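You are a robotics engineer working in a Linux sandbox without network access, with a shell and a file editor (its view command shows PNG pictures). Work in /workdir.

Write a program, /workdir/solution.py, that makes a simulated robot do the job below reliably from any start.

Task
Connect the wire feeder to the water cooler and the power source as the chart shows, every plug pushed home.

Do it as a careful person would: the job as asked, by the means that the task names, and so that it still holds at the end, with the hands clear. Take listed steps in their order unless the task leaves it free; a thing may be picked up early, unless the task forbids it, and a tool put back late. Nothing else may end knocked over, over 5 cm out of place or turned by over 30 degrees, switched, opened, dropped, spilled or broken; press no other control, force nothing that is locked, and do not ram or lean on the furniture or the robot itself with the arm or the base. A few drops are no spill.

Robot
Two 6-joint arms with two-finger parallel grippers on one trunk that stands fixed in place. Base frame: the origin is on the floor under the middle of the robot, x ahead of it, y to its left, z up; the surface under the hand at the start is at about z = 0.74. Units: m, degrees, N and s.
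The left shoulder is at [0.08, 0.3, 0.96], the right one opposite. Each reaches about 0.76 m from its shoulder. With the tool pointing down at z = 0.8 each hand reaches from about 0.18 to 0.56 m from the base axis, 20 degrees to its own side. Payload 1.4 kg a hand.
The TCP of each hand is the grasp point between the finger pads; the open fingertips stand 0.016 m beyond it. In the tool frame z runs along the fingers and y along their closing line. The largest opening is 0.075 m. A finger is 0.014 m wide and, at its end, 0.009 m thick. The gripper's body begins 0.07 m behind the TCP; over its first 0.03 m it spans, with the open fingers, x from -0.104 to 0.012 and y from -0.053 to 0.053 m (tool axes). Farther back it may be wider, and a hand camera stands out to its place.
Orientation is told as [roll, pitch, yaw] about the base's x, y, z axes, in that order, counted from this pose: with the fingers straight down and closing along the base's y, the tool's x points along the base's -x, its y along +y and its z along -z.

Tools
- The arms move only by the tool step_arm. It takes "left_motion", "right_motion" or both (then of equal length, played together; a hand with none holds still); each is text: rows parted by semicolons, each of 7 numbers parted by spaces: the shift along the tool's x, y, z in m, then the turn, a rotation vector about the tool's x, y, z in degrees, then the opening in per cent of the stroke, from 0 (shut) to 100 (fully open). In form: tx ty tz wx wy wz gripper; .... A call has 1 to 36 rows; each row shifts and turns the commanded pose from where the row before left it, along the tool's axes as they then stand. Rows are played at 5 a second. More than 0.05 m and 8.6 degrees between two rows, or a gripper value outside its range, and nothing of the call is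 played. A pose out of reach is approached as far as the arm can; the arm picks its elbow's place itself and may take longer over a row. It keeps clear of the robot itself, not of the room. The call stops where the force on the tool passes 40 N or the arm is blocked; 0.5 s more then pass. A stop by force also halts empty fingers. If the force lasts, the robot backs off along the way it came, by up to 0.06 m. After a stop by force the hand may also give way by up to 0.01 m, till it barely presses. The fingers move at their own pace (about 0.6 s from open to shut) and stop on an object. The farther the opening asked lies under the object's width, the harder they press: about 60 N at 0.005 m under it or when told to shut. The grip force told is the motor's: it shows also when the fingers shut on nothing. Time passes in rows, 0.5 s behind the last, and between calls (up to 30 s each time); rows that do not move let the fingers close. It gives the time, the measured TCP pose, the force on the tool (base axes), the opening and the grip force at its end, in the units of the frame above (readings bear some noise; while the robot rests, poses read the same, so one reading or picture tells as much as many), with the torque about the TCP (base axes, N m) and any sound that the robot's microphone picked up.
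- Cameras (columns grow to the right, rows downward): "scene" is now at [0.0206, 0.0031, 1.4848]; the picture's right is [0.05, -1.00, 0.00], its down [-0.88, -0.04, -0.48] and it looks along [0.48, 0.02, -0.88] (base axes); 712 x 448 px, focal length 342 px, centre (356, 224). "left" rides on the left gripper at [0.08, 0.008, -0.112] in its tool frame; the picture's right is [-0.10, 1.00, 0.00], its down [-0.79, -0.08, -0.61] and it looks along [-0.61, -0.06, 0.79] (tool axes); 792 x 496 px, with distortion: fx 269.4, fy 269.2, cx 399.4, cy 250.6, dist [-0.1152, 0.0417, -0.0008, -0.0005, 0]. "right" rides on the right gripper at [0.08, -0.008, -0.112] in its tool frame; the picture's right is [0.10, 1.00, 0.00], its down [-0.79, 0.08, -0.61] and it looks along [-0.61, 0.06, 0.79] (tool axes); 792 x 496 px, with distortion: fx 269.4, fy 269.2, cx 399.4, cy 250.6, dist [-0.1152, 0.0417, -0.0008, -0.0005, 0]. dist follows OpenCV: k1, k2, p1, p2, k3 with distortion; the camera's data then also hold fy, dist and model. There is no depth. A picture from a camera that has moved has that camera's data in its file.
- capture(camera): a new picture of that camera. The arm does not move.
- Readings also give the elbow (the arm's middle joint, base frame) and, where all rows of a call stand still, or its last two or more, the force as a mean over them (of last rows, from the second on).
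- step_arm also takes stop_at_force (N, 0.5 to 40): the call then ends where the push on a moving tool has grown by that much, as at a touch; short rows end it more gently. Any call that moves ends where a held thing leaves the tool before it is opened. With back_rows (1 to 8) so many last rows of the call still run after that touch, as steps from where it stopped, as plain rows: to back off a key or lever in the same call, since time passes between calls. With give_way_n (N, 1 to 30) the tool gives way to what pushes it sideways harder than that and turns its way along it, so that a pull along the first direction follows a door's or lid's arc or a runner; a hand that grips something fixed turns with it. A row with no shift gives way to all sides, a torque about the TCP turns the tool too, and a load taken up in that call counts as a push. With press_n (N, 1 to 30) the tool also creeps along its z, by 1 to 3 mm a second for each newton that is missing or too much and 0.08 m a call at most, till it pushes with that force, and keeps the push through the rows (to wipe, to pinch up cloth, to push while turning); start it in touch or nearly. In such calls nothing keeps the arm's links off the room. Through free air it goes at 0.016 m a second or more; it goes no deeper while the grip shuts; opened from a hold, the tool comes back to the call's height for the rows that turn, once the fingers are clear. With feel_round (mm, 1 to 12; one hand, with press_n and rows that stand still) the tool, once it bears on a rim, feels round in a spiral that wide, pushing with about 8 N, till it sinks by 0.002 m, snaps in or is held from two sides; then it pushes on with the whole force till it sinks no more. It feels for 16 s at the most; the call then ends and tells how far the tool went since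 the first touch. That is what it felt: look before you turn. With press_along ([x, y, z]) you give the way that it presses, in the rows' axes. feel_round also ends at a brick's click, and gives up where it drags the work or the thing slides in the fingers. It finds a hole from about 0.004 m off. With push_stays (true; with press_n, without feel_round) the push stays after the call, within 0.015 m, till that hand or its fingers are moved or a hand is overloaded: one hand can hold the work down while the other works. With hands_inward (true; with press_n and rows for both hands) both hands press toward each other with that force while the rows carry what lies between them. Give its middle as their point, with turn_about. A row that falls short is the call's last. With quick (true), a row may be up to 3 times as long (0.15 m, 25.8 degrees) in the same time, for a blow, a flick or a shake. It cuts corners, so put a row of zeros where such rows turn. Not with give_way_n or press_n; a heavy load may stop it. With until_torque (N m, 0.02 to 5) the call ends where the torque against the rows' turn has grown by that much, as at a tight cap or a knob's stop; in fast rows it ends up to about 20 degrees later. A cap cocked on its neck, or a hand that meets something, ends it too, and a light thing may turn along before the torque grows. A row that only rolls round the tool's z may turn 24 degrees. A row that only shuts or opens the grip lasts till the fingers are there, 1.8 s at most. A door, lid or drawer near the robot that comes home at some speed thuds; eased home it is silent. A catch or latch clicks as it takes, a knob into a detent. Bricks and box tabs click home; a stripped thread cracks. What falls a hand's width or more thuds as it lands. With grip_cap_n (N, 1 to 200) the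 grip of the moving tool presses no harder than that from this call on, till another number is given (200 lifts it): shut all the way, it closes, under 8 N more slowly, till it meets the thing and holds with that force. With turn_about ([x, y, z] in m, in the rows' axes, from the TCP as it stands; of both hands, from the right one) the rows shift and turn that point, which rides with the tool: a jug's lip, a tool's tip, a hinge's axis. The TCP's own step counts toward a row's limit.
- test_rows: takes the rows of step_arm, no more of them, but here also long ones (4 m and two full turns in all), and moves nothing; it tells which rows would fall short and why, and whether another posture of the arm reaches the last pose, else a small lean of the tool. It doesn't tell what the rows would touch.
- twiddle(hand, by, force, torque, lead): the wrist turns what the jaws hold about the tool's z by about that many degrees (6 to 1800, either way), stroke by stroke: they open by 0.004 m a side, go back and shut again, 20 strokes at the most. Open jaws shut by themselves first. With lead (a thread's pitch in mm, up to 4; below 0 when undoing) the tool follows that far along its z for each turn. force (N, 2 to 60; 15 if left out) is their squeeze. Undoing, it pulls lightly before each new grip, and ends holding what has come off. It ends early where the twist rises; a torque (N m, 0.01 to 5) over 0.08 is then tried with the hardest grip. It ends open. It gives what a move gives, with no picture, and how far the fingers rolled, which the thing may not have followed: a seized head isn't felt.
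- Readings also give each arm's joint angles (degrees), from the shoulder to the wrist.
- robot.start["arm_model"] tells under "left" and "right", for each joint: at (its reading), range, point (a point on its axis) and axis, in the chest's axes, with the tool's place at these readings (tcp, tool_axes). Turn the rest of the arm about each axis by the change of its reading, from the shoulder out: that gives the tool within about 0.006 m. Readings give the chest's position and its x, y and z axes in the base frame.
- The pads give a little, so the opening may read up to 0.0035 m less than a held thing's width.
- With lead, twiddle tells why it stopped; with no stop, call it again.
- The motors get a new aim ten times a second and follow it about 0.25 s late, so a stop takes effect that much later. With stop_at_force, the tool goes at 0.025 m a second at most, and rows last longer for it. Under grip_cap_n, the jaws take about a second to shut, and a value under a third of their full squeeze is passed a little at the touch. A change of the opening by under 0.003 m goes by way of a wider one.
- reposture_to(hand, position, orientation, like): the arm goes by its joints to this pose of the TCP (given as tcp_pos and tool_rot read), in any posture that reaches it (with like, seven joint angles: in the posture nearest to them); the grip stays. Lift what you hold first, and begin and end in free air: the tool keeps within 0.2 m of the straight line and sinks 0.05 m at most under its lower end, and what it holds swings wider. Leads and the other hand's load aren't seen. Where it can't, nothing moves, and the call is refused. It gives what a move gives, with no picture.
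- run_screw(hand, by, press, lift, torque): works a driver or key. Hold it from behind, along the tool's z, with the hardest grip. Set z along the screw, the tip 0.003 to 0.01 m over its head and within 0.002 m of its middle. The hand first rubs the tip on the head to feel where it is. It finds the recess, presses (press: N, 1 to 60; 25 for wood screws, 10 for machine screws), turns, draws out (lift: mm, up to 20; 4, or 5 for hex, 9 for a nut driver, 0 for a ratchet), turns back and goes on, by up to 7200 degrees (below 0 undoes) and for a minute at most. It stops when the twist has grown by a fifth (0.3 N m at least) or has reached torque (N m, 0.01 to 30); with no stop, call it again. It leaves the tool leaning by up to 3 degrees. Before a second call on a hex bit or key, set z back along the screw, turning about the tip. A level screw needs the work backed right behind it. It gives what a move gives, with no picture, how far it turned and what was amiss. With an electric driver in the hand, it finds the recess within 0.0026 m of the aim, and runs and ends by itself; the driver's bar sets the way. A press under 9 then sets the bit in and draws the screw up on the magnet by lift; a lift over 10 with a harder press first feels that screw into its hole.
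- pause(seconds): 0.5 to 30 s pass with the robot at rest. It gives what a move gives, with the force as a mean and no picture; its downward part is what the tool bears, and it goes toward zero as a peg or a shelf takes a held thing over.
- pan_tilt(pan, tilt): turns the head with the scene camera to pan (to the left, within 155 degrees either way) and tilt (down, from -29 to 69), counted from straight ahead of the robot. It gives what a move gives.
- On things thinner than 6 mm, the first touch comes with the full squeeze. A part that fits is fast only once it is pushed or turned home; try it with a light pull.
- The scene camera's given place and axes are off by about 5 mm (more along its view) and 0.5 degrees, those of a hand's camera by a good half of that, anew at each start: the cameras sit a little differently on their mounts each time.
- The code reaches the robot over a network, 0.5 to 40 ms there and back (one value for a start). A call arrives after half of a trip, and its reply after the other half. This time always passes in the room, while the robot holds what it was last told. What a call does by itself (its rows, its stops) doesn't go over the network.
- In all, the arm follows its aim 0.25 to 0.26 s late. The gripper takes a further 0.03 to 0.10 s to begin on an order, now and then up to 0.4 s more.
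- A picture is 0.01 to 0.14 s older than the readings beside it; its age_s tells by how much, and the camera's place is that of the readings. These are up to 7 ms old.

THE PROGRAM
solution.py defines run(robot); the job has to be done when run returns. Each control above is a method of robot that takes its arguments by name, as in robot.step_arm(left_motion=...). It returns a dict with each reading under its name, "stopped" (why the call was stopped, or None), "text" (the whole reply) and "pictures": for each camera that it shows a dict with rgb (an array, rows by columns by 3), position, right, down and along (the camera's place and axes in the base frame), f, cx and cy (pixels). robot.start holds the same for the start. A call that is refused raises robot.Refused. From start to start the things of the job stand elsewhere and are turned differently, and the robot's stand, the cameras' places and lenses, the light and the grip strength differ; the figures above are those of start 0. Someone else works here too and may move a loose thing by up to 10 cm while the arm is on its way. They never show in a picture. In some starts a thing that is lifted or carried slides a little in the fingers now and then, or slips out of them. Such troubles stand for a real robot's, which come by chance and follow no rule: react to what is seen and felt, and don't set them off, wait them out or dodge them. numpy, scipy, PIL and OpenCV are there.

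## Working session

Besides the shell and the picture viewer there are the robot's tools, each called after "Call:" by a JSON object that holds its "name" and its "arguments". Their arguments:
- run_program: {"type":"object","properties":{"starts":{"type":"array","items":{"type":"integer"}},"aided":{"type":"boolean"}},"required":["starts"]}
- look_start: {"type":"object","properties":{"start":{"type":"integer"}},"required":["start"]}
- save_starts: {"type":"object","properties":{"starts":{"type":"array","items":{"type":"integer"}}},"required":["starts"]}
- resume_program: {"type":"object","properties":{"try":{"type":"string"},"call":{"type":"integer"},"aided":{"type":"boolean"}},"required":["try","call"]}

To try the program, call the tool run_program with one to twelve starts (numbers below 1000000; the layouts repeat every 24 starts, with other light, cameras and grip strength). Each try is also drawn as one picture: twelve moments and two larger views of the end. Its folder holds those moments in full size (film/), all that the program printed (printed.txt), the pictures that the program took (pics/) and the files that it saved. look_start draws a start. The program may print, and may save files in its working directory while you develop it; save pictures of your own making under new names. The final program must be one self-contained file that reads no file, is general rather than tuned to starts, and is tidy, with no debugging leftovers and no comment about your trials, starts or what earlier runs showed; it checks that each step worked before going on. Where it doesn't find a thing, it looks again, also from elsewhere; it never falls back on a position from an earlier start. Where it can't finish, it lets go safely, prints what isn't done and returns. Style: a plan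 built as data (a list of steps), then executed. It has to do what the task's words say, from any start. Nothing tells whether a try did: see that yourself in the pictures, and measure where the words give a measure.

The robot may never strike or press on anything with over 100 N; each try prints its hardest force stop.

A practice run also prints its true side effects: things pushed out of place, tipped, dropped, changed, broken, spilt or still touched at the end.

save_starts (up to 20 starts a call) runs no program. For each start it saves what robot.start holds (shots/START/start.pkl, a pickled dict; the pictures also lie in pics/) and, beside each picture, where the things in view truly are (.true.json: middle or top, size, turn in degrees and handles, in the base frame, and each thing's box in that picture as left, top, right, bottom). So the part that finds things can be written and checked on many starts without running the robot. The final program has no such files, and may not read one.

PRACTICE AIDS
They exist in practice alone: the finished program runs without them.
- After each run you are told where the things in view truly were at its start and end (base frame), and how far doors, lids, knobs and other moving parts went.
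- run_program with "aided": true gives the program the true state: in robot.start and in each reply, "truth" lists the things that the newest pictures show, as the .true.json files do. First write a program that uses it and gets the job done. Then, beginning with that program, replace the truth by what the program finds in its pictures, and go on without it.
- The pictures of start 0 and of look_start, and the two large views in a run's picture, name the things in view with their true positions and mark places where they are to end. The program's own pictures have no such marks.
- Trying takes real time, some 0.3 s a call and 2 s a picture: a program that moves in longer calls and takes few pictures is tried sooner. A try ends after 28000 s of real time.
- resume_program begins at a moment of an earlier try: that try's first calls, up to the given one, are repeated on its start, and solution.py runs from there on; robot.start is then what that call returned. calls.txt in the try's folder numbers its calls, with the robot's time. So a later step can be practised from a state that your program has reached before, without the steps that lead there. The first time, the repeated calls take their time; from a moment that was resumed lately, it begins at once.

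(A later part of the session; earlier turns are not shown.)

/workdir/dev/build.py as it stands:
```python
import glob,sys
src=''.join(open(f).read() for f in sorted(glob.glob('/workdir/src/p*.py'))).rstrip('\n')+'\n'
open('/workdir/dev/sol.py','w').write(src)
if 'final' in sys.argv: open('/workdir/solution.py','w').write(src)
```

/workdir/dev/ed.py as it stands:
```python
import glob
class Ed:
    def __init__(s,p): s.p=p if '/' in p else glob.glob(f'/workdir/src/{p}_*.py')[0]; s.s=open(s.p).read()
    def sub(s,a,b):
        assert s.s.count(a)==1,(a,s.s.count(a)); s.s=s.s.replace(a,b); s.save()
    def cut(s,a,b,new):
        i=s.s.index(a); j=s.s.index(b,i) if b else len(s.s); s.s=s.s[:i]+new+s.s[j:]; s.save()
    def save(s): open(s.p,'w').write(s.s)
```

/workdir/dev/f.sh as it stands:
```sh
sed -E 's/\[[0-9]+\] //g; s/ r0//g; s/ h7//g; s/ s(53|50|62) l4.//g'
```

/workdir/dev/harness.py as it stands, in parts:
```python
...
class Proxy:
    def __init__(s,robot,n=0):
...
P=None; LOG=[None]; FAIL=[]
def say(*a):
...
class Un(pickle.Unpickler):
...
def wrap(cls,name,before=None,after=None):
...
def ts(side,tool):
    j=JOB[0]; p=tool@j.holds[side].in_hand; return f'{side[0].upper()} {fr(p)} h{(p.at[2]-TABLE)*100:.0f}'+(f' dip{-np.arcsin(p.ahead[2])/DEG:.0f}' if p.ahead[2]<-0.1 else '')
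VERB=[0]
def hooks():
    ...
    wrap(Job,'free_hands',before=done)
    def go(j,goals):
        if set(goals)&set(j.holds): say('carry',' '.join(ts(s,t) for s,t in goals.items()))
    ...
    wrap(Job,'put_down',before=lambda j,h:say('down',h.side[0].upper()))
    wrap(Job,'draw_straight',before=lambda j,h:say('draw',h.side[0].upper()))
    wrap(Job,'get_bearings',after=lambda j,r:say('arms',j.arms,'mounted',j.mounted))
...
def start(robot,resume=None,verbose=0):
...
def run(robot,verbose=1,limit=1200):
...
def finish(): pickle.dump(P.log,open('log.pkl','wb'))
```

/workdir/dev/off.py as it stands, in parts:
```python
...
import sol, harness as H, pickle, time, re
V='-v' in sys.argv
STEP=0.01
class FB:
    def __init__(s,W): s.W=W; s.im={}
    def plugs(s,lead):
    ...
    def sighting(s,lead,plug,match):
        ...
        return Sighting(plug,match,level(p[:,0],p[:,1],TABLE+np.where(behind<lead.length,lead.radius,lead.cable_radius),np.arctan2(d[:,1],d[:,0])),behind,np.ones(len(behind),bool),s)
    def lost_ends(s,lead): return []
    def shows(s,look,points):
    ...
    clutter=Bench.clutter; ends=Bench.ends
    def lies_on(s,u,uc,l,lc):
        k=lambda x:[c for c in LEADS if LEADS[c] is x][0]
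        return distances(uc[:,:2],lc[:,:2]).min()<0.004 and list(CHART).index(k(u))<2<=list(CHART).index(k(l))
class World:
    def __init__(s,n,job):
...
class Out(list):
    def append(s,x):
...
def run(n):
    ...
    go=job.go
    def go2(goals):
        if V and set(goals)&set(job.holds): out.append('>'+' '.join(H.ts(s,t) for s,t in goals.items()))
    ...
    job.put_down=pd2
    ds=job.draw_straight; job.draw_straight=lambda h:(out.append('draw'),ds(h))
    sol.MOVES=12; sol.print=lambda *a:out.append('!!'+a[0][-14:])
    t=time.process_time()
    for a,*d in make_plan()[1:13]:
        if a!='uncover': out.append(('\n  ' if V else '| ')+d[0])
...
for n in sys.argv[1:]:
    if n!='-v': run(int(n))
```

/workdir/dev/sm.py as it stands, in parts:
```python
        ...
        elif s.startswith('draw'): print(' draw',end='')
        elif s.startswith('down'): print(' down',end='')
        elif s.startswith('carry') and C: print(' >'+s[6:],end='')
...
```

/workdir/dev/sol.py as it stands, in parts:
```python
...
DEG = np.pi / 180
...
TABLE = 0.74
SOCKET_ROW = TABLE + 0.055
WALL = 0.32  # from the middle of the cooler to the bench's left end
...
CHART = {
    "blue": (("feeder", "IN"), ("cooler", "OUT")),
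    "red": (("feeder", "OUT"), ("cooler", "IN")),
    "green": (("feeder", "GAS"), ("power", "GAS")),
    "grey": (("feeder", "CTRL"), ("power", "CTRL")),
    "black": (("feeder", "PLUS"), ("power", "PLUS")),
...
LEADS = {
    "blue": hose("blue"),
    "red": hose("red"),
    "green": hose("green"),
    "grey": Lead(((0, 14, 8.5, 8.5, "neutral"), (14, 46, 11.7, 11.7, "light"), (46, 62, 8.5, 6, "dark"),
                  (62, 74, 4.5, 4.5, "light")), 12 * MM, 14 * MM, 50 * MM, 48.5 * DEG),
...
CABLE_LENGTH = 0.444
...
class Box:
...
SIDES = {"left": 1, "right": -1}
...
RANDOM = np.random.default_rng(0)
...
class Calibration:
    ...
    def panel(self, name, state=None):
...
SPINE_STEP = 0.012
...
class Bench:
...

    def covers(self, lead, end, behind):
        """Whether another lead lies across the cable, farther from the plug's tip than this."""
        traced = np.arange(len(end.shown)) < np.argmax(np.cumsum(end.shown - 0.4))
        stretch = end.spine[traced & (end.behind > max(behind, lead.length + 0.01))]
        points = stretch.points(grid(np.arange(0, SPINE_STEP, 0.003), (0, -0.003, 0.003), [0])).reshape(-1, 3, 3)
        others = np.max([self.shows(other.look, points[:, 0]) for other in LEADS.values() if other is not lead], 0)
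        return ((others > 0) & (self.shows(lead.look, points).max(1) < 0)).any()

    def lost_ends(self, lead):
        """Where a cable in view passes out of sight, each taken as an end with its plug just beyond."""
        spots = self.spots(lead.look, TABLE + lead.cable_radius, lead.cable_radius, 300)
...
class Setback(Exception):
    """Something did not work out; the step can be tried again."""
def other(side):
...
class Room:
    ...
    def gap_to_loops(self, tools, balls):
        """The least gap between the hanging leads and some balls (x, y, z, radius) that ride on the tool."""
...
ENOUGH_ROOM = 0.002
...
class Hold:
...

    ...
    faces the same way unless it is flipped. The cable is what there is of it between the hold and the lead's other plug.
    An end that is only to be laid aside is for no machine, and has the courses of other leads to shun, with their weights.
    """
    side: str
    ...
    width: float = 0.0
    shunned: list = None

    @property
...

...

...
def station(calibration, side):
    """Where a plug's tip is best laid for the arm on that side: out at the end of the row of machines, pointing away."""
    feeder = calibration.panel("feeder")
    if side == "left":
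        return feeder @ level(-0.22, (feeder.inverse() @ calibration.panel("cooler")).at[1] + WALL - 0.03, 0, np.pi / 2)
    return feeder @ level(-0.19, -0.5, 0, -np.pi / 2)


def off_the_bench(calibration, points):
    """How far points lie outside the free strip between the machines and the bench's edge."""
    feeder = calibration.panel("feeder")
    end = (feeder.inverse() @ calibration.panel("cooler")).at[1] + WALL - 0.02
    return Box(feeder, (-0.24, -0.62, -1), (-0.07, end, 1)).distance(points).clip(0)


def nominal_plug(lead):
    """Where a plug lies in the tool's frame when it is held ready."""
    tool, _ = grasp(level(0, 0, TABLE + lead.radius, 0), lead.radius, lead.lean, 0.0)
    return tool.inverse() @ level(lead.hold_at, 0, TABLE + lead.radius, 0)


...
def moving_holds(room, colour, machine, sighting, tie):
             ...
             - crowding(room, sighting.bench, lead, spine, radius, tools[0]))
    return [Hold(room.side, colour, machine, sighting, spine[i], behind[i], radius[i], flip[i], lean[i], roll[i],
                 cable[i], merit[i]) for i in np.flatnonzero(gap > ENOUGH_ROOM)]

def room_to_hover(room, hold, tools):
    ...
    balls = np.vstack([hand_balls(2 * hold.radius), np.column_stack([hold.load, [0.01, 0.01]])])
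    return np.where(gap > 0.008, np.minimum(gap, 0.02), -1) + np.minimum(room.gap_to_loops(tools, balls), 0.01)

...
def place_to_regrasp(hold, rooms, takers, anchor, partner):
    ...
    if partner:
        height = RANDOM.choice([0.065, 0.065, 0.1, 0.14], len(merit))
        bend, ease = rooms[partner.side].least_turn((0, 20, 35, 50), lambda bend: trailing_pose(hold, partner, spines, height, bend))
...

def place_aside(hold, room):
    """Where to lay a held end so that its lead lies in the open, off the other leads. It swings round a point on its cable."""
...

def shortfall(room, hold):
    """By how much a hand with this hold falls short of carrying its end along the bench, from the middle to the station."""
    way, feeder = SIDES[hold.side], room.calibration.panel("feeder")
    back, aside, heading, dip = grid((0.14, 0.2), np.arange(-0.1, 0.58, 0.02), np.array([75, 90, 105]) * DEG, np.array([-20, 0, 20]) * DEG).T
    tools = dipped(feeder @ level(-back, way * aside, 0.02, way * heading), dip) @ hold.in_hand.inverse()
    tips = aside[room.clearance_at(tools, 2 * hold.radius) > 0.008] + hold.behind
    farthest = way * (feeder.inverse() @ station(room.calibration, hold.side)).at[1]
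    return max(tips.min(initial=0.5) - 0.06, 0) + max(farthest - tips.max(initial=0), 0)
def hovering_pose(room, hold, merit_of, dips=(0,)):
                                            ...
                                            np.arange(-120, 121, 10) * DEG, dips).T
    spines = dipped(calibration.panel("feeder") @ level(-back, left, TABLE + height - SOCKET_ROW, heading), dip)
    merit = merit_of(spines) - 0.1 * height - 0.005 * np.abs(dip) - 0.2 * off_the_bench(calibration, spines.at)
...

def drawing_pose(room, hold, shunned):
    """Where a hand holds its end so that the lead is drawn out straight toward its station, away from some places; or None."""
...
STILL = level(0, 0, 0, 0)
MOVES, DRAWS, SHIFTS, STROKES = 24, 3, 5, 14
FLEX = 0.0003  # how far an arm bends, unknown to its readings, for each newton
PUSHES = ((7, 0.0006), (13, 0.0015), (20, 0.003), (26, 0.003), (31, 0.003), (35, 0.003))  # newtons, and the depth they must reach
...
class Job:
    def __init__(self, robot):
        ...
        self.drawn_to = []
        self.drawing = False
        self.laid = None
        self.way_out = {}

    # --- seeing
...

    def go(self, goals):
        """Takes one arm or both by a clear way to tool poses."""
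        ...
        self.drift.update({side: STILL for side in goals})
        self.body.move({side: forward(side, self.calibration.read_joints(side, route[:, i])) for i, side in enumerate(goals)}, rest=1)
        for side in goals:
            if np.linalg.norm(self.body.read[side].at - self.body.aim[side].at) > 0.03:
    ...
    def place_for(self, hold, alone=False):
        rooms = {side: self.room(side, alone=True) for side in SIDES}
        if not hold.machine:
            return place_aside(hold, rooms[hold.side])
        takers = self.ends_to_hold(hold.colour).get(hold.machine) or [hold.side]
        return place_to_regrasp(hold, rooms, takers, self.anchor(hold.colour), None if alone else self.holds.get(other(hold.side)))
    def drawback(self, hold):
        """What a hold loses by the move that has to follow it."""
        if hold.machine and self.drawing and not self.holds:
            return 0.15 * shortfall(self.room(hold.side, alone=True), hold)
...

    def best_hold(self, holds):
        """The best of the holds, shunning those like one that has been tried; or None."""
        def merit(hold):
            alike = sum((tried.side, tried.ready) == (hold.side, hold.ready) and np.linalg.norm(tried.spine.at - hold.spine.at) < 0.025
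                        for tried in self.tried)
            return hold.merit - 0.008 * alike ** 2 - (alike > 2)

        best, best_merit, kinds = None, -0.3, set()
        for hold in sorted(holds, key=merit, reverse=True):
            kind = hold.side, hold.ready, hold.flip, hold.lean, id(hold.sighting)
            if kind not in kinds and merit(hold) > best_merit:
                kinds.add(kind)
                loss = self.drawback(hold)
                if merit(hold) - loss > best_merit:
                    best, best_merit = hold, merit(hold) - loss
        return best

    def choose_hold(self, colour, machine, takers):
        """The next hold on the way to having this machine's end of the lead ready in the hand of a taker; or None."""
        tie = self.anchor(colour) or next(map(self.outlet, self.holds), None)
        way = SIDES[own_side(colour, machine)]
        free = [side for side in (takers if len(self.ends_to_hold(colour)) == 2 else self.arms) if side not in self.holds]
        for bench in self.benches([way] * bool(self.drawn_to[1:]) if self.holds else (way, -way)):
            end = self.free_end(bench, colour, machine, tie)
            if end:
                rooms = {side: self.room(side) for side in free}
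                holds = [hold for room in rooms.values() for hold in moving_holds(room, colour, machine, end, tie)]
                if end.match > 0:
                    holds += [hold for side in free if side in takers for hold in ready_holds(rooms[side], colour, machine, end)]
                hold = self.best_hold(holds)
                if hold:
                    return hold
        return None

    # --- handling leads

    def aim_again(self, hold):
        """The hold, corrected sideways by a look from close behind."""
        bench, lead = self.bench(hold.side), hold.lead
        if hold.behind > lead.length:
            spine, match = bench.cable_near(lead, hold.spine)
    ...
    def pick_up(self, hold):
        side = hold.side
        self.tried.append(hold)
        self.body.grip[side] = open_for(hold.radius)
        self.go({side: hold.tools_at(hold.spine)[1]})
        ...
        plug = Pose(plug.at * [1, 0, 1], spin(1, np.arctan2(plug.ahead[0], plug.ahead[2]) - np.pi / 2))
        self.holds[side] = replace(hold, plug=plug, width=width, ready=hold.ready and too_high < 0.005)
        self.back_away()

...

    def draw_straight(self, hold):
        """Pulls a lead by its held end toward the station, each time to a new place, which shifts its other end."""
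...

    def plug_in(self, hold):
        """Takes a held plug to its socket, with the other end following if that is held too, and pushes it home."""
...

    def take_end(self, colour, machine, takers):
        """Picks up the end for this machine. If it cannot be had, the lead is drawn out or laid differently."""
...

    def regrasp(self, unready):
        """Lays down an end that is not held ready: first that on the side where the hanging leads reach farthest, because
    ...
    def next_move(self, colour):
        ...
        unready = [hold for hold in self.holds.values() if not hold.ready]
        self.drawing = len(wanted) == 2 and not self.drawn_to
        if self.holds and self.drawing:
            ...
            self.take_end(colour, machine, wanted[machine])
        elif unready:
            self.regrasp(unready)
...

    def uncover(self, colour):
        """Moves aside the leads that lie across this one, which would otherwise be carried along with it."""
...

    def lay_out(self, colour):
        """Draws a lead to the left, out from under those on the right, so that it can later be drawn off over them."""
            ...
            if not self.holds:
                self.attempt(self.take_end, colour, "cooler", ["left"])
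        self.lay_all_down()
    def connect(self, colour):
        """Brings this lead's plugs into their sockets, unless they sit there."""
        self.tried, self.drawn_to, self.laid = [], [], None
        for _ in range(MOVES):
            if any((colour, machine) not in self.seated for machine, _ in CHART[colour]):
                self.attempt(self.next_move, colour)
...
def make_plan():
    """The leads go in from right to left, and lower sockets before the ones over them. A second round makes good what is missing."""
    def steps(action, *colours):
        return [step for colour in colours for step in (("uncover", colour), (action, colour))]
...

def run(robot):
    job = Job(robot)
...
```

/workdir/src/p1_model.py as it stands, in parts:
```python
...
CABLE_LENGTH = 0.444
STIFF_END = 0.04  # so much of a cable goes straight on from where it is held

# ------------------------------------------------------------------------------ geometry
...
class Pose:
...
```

```bash
cd /workdir; python3 - <<'E'
import sys; sys.path.insert(0,'dev')
from ed import Ed
e=Ed('p4')
e.cut('''    def covers(self''','''    def lost_ends(''','''    def covers(self, lead, end, behind):
        """Whether another lead lies across the cable, farther from the plug's tip than this. Black may be a shadow, and does not count."""
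        traced = np.arange(len(end.shown)) < np.argmax(np.cumsum(end.shown - 0.4))
        points = end.spine.points(grid(np.arange(0, SPINE_STEP, 0.003), (0, -0.003, 0.003), [0])).reshape(len(traced), -1, 3, 3)
        looks = {other.look for other in LEADS.values()} - {lead.look, "dark"}
        other_shows = np.max([self.shows(look, points[:, :, 0]) for look in looks], 0) > 0.7
        crossed = other_shows & (self.shows(lead.look, points).max(-1) < -0.7)
        return crossed[traced & (end.behind > max(behind, lead.length + 0.01))].sum() > 1

''')
e=Ed('p6')
e.sub('''STIFF_END = 0.04  # so much of a cable goes straight on from where it is held
''','''HANGING_REACH, HANGING_DROP = 0.27, 0.38  # where the other end hangs when a lead is held level by one plug
''')
e.sub('''    An end that is only to be laid aside is for no machine, and has the courses of other leads to shun, with their weights.
''','')
e.sub('''    shunned: list = None
''','')
e.cut('''    feeder = calibration.panel("feeder")
    if side == "left":''','''def nominal_plug''','''    if side == "left":
        return calibration.front @ level(-0.19, bench_end(calibration) - 0.03, 0, np.pi / 2)
    return calibration.front @ level(-0.18, -0.5, 0, -np.pi / 2)


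def bench_end(calibration):
    return (calibration.front.inverse() @ calibration.panel("cooler")).at[1] + WALL


def off_the_bench(calibration, points):
    """How far points lie outside the free strip between the machines and the bench's edge."""
    return Box(calibration.front, (-0.22, -0.62, -1), (-0.07, bench_end(calibration) - 0.02, 1)).distance(points).clip(0)


''')
e.sub('''    return [Hold(room.side, colour, machine, sighting, spine[i], behind[i], radius[i], flip[i], lean[i], roll[i],
                 cable[i], merit[i]) for i in np.flatnonzero(gap > ENOUGH_ROOM)]''','''    pinches = on_body[index] | (np.abs(roll) < 20 * DEG)
    return [Hold(room.side, colour, machine, sighting, spine[i], behind[i], radius[i], flip[i], lean[i], roll[i],
                 cable[i], merit[i]) for i in np.flatnonzero(pinches & (gap > ENOUGH_ROOM))]''')
e.sub('''    return np.where(gap > 0.008, np.minimum(gap, 0.02), -1) + np.minimum(room.gap_to_loops(tools, balls), 0.01)''',
'''    soft_gap = room.gap_to_loops(tools, balls)
    return np.where(gap > 0.008, np.minimum(gap, 0.02), -1) + np.minimum(soft_gap, 0.01) + 2 * np.minimum(soft_gap, 0)''')
e.sub('RANDOM.choice([0.065, 0.065, 0.1, 0.14], len(merit))','RANDOM.choice([0.065, 0.065, 0.1, 0.14, 0.17], len(merit))')
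e.cut('def place_aside(','def shortfall(','')
e.sub('''    way, feeder = SIDES[hold.side], room.calibration.panel("feeder")''','''    way, front = SIDES[hold.side], room.calibration.front''')
e.sub('dipped(feeder @ level(-back, way * aside','dipped(front @ level(-back, way * aside')
e.sub('way * (feeder.inverse() @ station','way * (front.inverse() @ station')
e.sub('dipped(calibration.panel("feeder") @ level(-back, left, TABLE','dipped(calibration.front @ level(-back, left, TABLE')
e.s+='''
def landing_spot(room, hold, tool):
    """Where a lead's other end is to come down before the hand goes on to this pose: a clear spot, with x toward the hand."""
    front, bench = room.calibration.front, hold.sighting.bench
    outlet = front.inverse() @ hold.outlet(tool @ hold.in_hand)
    lanes = np.arange(-0.19, -0.085, 0.01)
    length = hold.cable + hold.lead.length - 0.03
    slant = np.arcsin((outlet.at[0] - lanes) / length)
    spots = front @ level(*outlet.at[:2], TABLE - SOCKET_ROW, SIDES[hold.side] * (np.pi / 2 - slant)) @ level(-length, 0, 0, 0)
    clutter = bench.clutter(hold.lead, spots, grid(np.arange(0.03, 0.2, 0.015), np.arange(-0.025, 0.026, 0.005)))
    return spots[np.argmin(clutter + 4 * np.abs(lanes + 0.15) + RANDOM.uniform(0, 0.3, len(lanes)))]


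def hoisting_pose(room, hold, spot):
    """Where a hand holds its end so high that the lead's other end hangs free over a spot; or None."""
    swing, dip, roll, ahead = grid(np.arange(-10, 11, 10) * DEG, np.arange(0, 31, 15) * DEG, np.arange(-90, 91, 15) * DEG, (0, -0.05, 0.05)).T
    share = (hold.cable + hold.lead.length) / (CABLE_LENGTH + hold.lead.length)
    reach, drop = share * HANGING_REACH * (1 - 0.7 * dip), share * (HANGING_DROP + 0.17 * np.sin(dip))
    outlets = spot @ level(ahead, 0, 0, swing) @ level(reach, 0, drop + 0.08, 0) @ Pose(np.zeros(3), spin(1, -dip) @ spin(0, roll))
    tools = outlets @ ABOUT_TURN @ hold.outlet(hold.in_hand).inverse()
    merit = room_to_hover(room, hold, tools) - 0.02 * np.abs(swing) - 0.004 * np.abs(roll) - 0.002 * dip - 0.1 * np.abs(ahead)
    return tools[np.argmax(merit)] if merit.max() > -0.5 else None

'''
e.s=e.s.replace('\n\n\n\ndef landing','\n\n\ndef landing'); e.save()

e=Ed('p7')
e.sub('MOVES, DRAWS, SHIFTS, STROKES = 24, 3, 5, 14','MOVES, DRAWS, SEARCHES, STROKES = 30, 5, 2, 10')
e.sub('''        self.drawing = False
        self.laid = None
''','''        self.drawing = False
        self.laid = None
        self.misses = 0
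''')
e.sub('''    def go(self, goals):''','''    def go(self, goals, pace=1.0):''')
e.sub('''for i, side in enumerate(goals)}, rest=1)''','''for i, side in enumerate(goals)},
                       pace=pace, rest=1)''')
e.sub('''        if not hold.machine:
            return place_aside(hold, rooms[hold.side])
''','')
e.sub('''        if hold.machine and self.drawing and not self.holds:''','''        if self.drawing and not self.holds and hold.side == own_side(hold.colour, hold.machine):''')
e.cut('''    def best_hold(self, holds):''','''    # --- handling leads''','''    def best_hold(self, holds):
        """The best of the holds, shunning those like one that has been tried, with all its losses in its merit; or None."""
        def merit(hold):
            alike = sum((side, ready) == (hold.side, hold.ready) and np.linalg.norm(at - hold.spine.at) < 0.025
                        for side, ready, at in self.tried)
            return hold.merit - 0.008 * alike ** 2 - (alike > 2)

        best, best_merit, kinds = None, -0.3, set()
        for hold in sorted(holds, key=merit, reverse=True):
            kind = hold.side, hold.ready, hold.flip, hold.lean
            if kind not in kinds and merit(hold) > best_merit:
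                kinds.add(kind)
                loss = self.drawback(hold)
                if merit(hold) - loss > best_merit:
                    best, best_merit = hold, merit(hold) - loss
        return best and replace(best, merit=best_merit)

    def hold_in_view(self, bench, colour, machine, sides):
        """The best hold for one of these arms on the end for this machine; or None."""
        tie = self.anchor(colour) or next(map(self.outlet, self.holds), None)
        end, takers = self.free_end(bench, colour, machine, tie), self.ends_to_hold(colour).get(machine, [])
        rooms = [self.room(side) for side in sides if end and side in self.arms and side not in self.holds]
        holds = [hold for room in rooms for hold in moving_holds(room, colour, machine, end, tie)]
        holds += [hold for room in rooms if room.side in takers and end.match > 0 for hold in ready_holds(room, colour, machine, end)]
        return self.best_hold(holds)

    def choose_hold(self, colour, machine):
        """The next hold on the way to having this machine's end of the lead ready; or None.

        Where there is no fair one and the whole lead lies loose, its other end or the other arm will do, at a loss.
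        """
        wanted, far = self.ends_to_hold(colour), other_machine(colour, machine)
        options = [(machine, wanted[machine] if far in wanted else self.arms, 0)]
        if not self.holds and not self.anchor(colour):
            options.append((far, wanted.get(far, self.arms), 0.015))
            options += [(name, [other(*sides)], 0.04) for name, sides in wanted.items() if far in wanted]
        way, best, best_merit = SIDES[own_side(colour, machine)], None, -1
        for bench in self.benches([way] * bool(self.drawn_to[1:]) if self.holds else (way, -way)):
            for name, sides, loss in options:
                hold = self.hold_in_view(bench, colour, name, sides) if best_merit < FAIR - loss else None
                if hold and hold.merit - loss > best_merit:
                    best, best_merit = hold, hold.merit - loss
            if best and (best.sighting.match > 0 or self.holds):
                break
        return best

''')
e.sub('FLEX = 0.0003','FAIR = -0.005  # the merit of a hold that will do\nFLEX = 0.0003')
e.sub('''        self.tried.append(hold)
''','''        self.tried.append((side, hold.ready, hold.spine.at))
        self.misses += 1
''')
e.sub('ready=hold.ready and too_high < 0.005)\n','ready=hold.ready and too_high < 0.0075)\n        self.misses = 0\n')
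e.cut('''    def draw_straight(self, hold):''','''    def plug_in(''','''    def draw_out(self, hold):
        """Pulls a lead by its held end to the station, which brings its other end to the middle of the bench.

        After the first time it is hoisted on the way. That frees it of what lies on it, and brings back an end from over the edge.
        """
        room = self.room(hold.side)
        tool = drawing_pose(room, hold, self.drawn_to)
        if not tool:
            raise Setback("there is no room to draw it out")
        spot = landing_spot(room, hold, tool)
        hoists = [hoisting_pose(room, hold, spot.moved(ahead * spot.ahead)) for ahead in (0.2, 0) if self.drawn_to]
        self.drawn_to.append(tool.at)
        self.misses = 0
        for pose in filter(None, (*hoists, tool)):
            self.go({hold.side: pose}, pace=0.5)

''')
e.cut('''    def take_end(self''','''    def regrasp(''','''    def take_end(self, colour, machine):
        """Picks up the end for this machine. If the other one is held and this one cannot be had freely, the lead is drawn out again."""
        hold = self.choose_hold(colour, machine)
        hindered = not hold or self.misses > 1 or len(self.drawn_to) == 1 and hold.sighting.bench.covers(hold.lead, hold.sighting, hold.behind)
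        if hindered and self.holds and len(self.drawn_to) < DRAWS:
            self.draw_out(*self.holds.values())
        elif hold:
            self.pick_up(hold)
        else:
            self.lay_all_down()
            self.drawn_to = []
            self.searches += 1
            raise Setback(f"the {colour} lead is not in view and in reach")

''')
e.sub('''        self.misses = 0
        self.way_out = {}''','''        self.misses = self.searches = 0
        self.way_out = {}''')
e.cut('''        self.drawing = len(wanted) == 2 and not self.drawn_to''','''        elif unready:''','''        strays = [hold for hold in self.holds.values() if hold.side not in wanted.get(hold.machine, [])]
        self.drawing = len(wanted) == 2 and not self.drawn_to
        if strays:
            self.put_down(strays[0])
        elif self.holds and self.drawing:
            self.draw_out(*self.holds.values())
        elif missing:
            self.take_end(colour, self.laid if self.laid in missing and not self.drawing else missing[0])
''')
e.cut('''    def uncover(self''','''    def lay_out(''','')
e.sub('''self.attempt(self.take_end, colour, "cooler", ["left"])''','''self.attempt(self.take_end, colour, "cooler")''')
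e.sub('''        self.tried, self.drawn_to, self.laid = [], [], None
        for _ in range(MOVES):
            if any((colour, machine) not in self.seated for machine, _ in CHART[colour]):''','''        self.tried, self.drawn_to, self.laid, self.searches = [], [], None, 0
        for _ in range(MOVES):
            if self.searches < SEARCHES and any((colour, machine) not in self.seated for machine, _ in CHART[colour]):''')
e.cut('''    def steps(action''','''def run(robot)''','''    right, left = [("connect", colour) for colour in ("black", "green", "grey")], [("connect", "blue"), ("connect", "red")]
    return [("get_bearings",), *right, ("lay_out", "red"), *left, *right, *left, ("report",)]


''')
h=Ed('/workdir/dev/harness.py')
h.sub("wrap(Job,'draw_straight',before=lambda j,h:say('draw',h.side[0].upper()))","wrap(Job,'draw_out',before=lambda j,h:say('hoist' if j.drawn_to else 'draw',h.side[0].upper()))")
h.sub("def go(j,goals):","def go(j,goals,**k):")
h.sub("+(f' dip{-np.arcsin(p.ahead[2])/DEG:.0f}' if p.ahead[2]<-0.1 else '')","+(f' dip{-np.arcsin(p.ahead[2])/DEG:.0f}' if abs(p.ahead[2])>0.1 else '')+(f' r{np.arctan2(p.axes[2,1],p.axes[2,2])/DEG:.0f}' if abs(p.axes[2,1])>0.1 else '')")
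h=Ed('/workdir/dev/sm.py')
h.sub("        elif s.startswith('down')","        elif s.startswith('hoist'): print(' HOIST',end='')\n        elif s.startswith('down')")
h=Ed('/workdir/dev/off.py')
h.sub("def go2(goals):","def go2(goals,**k):")
h.sub("ds=job.draw_straight; job.draw_straight=","ds=job.draw_out; job.draw_out=")
h.cut("    def lies_on(","class World","    def covers(s,*a): return HO\n")
h.sub("def __init__(s,W): s.W=W; s.im={}","def __init__(s,W): s.W=W; s.im={}; s.found={}")
h.sub("V='-v' in sys.argv","V='-v' in sys.argv; HO='-h' in sys.argv")
h.sub("if n!='-v'","if n[0]!='-'")
h.sub("make_plan()[1:13]","make_plan()[1:7]")
E
python3 dev/build.py; (python3 dev/off.py -v -h 4 > dev/a.txt 2>&1 & python3 dev/off.py -v -h 0 > dev/b.txt 2>&1; wait); cat dev/a.txt dev/b.txt | sh dev/f.sh
```

```text
  black, L~f 24/+19@87 s34 flip l0 m2, draw, >L 18/+52@89 dip-20, draw, >L 12/+45@92 h52 dip-15 r-45, >L 11/+30@92 h46 r-45, >L 12/+52@89 dip-20, R~p 24/+14@-96 s34 flip l0 m1, downR(17|13), >R 23/-36@-91 h8 L 22/+16@89 h8, R!p 23/-32@-91 m14, downL(11|17), >L 21/+47@89 h8 R 11/+1@-56 h8, L!f 21/+43@89 m14, >L 9/-11@-0 h6 r-15 R 23/-46@-81, IN, >R 11/-32@-12 h6 r35, IN, 
  green, L~f 4/+12@84 s28 flip l0 r30 m-9, draw, >L 18/+52@89 dip-20, draw, >L 12/+47@91 h51 dip-15 r-45, >L 12/+32@91 h46 r-45, >L 12/+52@89 dip-20, R~p 12/+22@-74 s80 flip l20 r-15 m-15, downR(1|11), >R 14/-19@-81 L 21/+23@99, R!p 14/-21@-81 m14, downL(12|16), >L 21/+48@89 R 12/+5@-56, L!f 21/+44@89 m14, >L 8/-0@-0 h6 R 23/-32@-81, IN, >R 7/-20@-12 h6, IN, 
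  grey, L~f 20/+8@94 s28 flip l0 m3, draw, >L 18/+52@89 dip-20, draw, >L 12/+47@92 h51 dip-15 r-45, >L 11/+32@92 h46 r-45, >L 12/+52@89 dip-20, R~p 20/+16@-92 s28 flip l0 m-7, downR(-1|12), >R 19/-40@-91 h8 L 18/+9@89 h8, R!p 19/-37@-91 m7, downL(8|14), >L 19/+44@79 h8 R 14/-0@-51 h8, L!f 19/+41@79 r7 m12, >L 8/-6@-0 h12 R 23/-40@-91, IN, >R 8/-26@-12 h12, IN, 
  red, L~c 17/+31@97 s28 flip l-20 m2, downL(20|20), >L 19/+54@89, 
  blue, L~c 12/+38@101 s28 l0 m2, draw, >L 18/+50@89 dip-20, draw, >L 12/+45@92 h51 dip-15 r-60, >L 11/+30@92 h46 r-45, >L 12/+50@89 dip-20, R~f 8/+17@-79 s28 flip l0 r-30 m-15, downR(-4|14), >R 23/-40@-96 L 12/+5@64 h11, R!f 22/-37@-96 m10, downL(-1|15), >L 23/+44@89 R 14/+3@-56, L!c 23/+42@89 m14, >R 8/+11@-0 h6 L 22/+44@89, IN, >L 8/+31@-1 h6, IN, 
  red, R~f 14/+3@-83 s28 flip l0 m3, draw, >R 19/-50@-111, draw, >R 12/-48@-94 h46 r75, >R 11/-28@-94 h46 r45, >R 13/-48@-101, L~c 15/-18@87 s36 flip l40 r30 m-40, downR(4|14), >R 19/-51@-101 r-20 L 13/-6@79 h15, R!f 20/-47@-101 m14, downL(-6|-3), >L 19/+43@89 r20 R 12/+1@-56, L!c 21/+40@89 m9, >R 8/+5@-0 h12 L 22/+36@69, IN, >L 8/+23@-1 h6, IN, 4 10 151s rows 1141 

  black, L~f 32/+24@88 s34 flip l0 r-30 m-15, draw, >L 23/+52@109 dip-20, draw, >L 16/+45@82 h52 dip-15 r-90, >L 18/+30@82 h46 r-45, >L 17/+52@109 dip-20, draw, >L 22/+46@87 h52 dip-15 r-90, >L 25/+31@97 h46 r-60, >L 29/+52@119 dip-20, draw, >L 17/+44@79 h46 r-90, >L 23/+24@89 h46 r-60, >L 23/+46@99 dip-20, draw, >L 14/+44@79 h46 r-90, >L 18/+24@79 h46 r-45, >L 15/+46@99, downL(14|14), >L 25/+48@109 h8, !!w and in reach, L~f 24/+46@109 s42 flip l0 m2, draw, >L 23/+52@109 dip-20, draw, >L 17/+43@83 h51 dip-15 r-90, >L 19/+28@83 h46 r-45, >L 17/+50@99 dip-20, draw, >L 21/+46@85 h46 r-90, >L 25/+26@95 h46 r-60, >L 27/+48@109 dip-20, R~p 20/+24@7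 s298 flip l-20 r-15 m-40, downL(-18|13), >L 20/+23@69 h8 R 24/+1@-76 h8, downR(9|9), >R 23/-27@-91, 
  green, L~f 16/+3@86 s80 flip l0 m0, draw, >L 21/+48@99 dip-20, draw, >L 26/+35@97 h52 dip-30 r-60, >L 25/+30@97 h44 r-60, >L 27/+48@119, draw, >L 16/+45@79 h48 dip-15 r-90, >L 19/+30@79 h44 r-45, >L 15/+48@99 dip-20, draw, >L 23/+34@93 h52 dip-30 r-60, >L 23/+24@93 h44 r-60, >L 23/+42@89 dip-20, draw, >L 17/+43@83 h44 r-90, >L 20/+24@83 h44 r-45, >L 17/+42@99, downL(17|17), >L 25/+47@109, !!w and in reach, L~f 26/+50@109 s36 flip l-20 m2, draw, >L 23/+52@109, draw, >L 17/+47@83 h51 dip-15 r-90, >L 19/+33@83 h46 r-45, >L 17/+52@99 dip-20, draw, >L 26/+38@99 h55 dip-30 r-60, >L 26/+33@99 h46 r-75, >L 29/+52@119, draw, >L 23/+46@92 h46 r-75, >L 22/+26@92 h46 r-75, >L 23/+46@99, downL(16|16), >L 23/+48@99, 
  grey, L~f 26/+8@90 s28 flip l0 m3, draw, >L 23/+52@109 dip-20, draw, >L 21/+47@89 h51 dip-15 r-90, >L 20/+27@79 h51 dip-15 r-60, >L 17/+52@109 dip-20, draw, >L 27/+47@98 h51 dip-15 r-90, >L 25/+33@98 h46 r-60, >L 29/+52@119 dip-20, draw, >L 23/+46@88 h46 r-90, >L 23/+26@88 h46 r-60, >L 23/+46@99 dip-20, draw, >L 15/+41@79 h51 dip-15 r-90, >L 18/+26@79 h46 r-45, >L 15/+46@99, downL(3|3), >L 22/+31@79 h8, !!w and in reach, L~f 19/+41@-179 s86 flip l0 m-0, draw, >L 21/+48@99 dip-20, draw, >L 27/+35@93 h52 dip-30 r-60, >L 26/+29@93 h44 r-60, >L 27/+48@119, draw, >L 16/+42@80 h48 dip-15 r-90, >L 19/+27@80 h44 r-45, >L 15/+46@99, draw, >L 23/+33@90 h48 dip-15 r-60, >L 23/+23@90 h44 r-60, >L 23/+42@89 dip-20, downL(8|8), >L 13/+47@109, 
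  red, L~c 14/+40@83 s28 l20 m-4, downL(7|7), >L 27/+48@79, 
  blue, L~c 12/+29@89 s92 l-20 r-15 m-6, draw, >L 23/+42@89 dip-20, draw, >L 20/+30@80 h51 dip-30 r-90, >L 21/+24@80 h43 r-60, >L 17/+42@89 dip-20, R~f 12/+17@-88 s28 flip l20 r-30 m-14, downR(6|14), >R 19/-40@-86 L 17/+1@74, R!f 19/-36@-86 m14, downL(3|5), >L 27/+26@89 R 17/-4@-41 h14, L!c 27/+31@89 m12, >R 8/+11@0 h6 L 27/+42@109, IN, >L 14/+29@-2 h6, IN, 
  red, R~f 19/+4@-97 s28 flip l0 m3, draw, >R 25/-50@-101, draw, >R 19/-43@-90 h51 dip-15 r60, >R 19/-28@-90 h46 r45, >R 19/-48@-91, L~c 20/-12@84 s28 flip l0 m-4, downL(3|-0), >L 27/+35@89 R 27/-12@-91 h11, L!c 27/+31@89 m13, downR(9|19), >R 27/-44@-86 L 17/-2@44, R!f 27/-40@-86 m14, >R 8/+6@0 h12 L 26/+36@89, IN, >L 14/+21@-2 h6, IN, 0 4 160s rows 1910 
```

```bash
cd /workdir; python3 - <<'E'
import sys; sys.path.insert(0,'dev')
from ed import Ed
e=Ed('p6')
e.cut('def drawing_pose(','def landing_spot','''def drawing_pose(room, hold):
    """Where a hand holds its end so that the lead is drawn out straight toward its station; or None."""
    wanted = station(room.calibration, hold.side) @ level(-hold.behind, 0, 0, 0)

    def merit_of(spines):
        local = wanted.inverse() @ spines
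        return -0.2 * np.abs(local.at[:, 0] - 0.02) - 0.05 * np.abs(local.at[:, 1]) - 0.02 * np.abs(local.heading)

    return hovering_pose(room, hold, merit_of, (0, -20 * DEG))


''')
e=Ed('p7')
e.sub('''        self.drawn_to = []
        self.drawing = False
        self.laid = None
        self.misses = self.searches = 0
''','''        self.drawing = False
        self.laid = None
        self.draws = self.misses = self.searches = 0
''')
e.sub('[way] * bool(self.drawn_to[1:])','[way] * (self.draws > 1)')
e.sub('drawing_pose(room, hold, self.drawn_to)','drawing_pose(room, hold)')
e.sub('''for ahead in (0.2, 0) if self.drawn_to]
        self.drawn_to.append(tool.at)
        self.misses = 0''','''for ahead in (0.2, 0) if self.draws]
        self.draws, self.misses = self.draws + 1, 0''')
e.sub('len(self.drawn_to) == 1 and','self.draws == 1 and')
e.sub('len(self.drawn_to) < DRAWS','self.draws < DRAWS')
e.sub('''            self.drawn_to = []
            self.searches += 1''','''            self.draws, self.searches = 0, self.searches + 1''')
e.sub('and not self.drawn_to','and not self.draws')
e.sub('self.tried, self.drawn_to, self.laid, self.searches = [], [], None, 0','self.tried, self.laid, self.draws, self.searches = [], None, 0, 0')
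h=Ed('/workdir/dev/harness.py')
h.sub("j.drawn_to","j.draws")
h=Ed('/workdir/dev/off.py')
h.sub("    ds=job.draw_out; job.draw_out=lambda h:(out.append('draw'),ds(h))","""    ds=job.draw_out
    def ds2(h):
        hoist=job.draws; out.append('hoist' if hoist else 'draw'); ds(h)
        if hoist:
            sp=job.tool(h.side)@h.in_hand; spot=landing_spot(job.room(h.side),h,job.tool(h.side)); r=W.rope[h.colour][::1-2*end(h)]
            r[:]=sp.at[:2]+(h.behind-np.arange(len(r))*STEP)[:,None]*spot.ahead[:2]
    job.draw_out=ds2""")
E
python3 dev/build.py; grep -n drawn_to src/*.py
cat > dev/x5.py <<'E'
"""experiment: hoisting leads from under riders"""
import sys,os,re; sys.path.insert(0,'/workdir/dev')
import harness as H; from sol import *
TODO={3:['black','blue'],4:['green'],5:['green'],6:['green'],10:['black','grey','green'],11:['green'],16:['grey'],22:['green']}
def run(robot):
    n=int(re.search(r'start(\d+)',os.getcwd())[1]); H.start(robot,None,1); P=H.P; job=Job(P); job.get_bearings(); F=job.calibration.front.inverse()
    def where(tag):
        r=P.capture(camera='scene'); out=[]
        for c in LEADS:
            out.append(c[:4]+' '+' '.join(f"{-p[0]*100:.0f}/{p[1]*100:+.0f}"+(f" h{(p[2]+0.055)*100:.0f} t{t}" if p[2]>-0.03 or p[2]<-0.06 else '') for p,t in sorted([(F.points([t['centre']])[0],t['tilt']) for t in r['truth'] if t['name']==c+' plug' and 'centre' in t],key=lambda p:-p[0][1])))
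        H.say('@',tag,' | '.join(out))
    go=job.go
    def go2(goals,pace=1.0):
        go(goals,pace=pace)
        if pace<1: where('at')
    job.go=go2
    for colour in TODO[n%24]:
        H.say('==',colour); where('before'); job.tried,job.draws,job.drawing=[],0,True
        for _ in range(3):
            if not job.holds: job.attempt(job.take_end,colour,list(job.ends_to_hold(colour))[0])
        if not job.holds: continue
        h=list(job.holds.values())[0]
        if n<24: job.attempt(job.draw_out,h)
        job.draws=1
        if job.holds: job.attempt(job.draw_out,h)
        job.lay_all_down(); where('after')
    H.finish()
E
cat > solution.py <<'E'
import sys; sys.path.insert(0,'/workdir/dev')
from x5 import run
E
```

```text
(no output)
```

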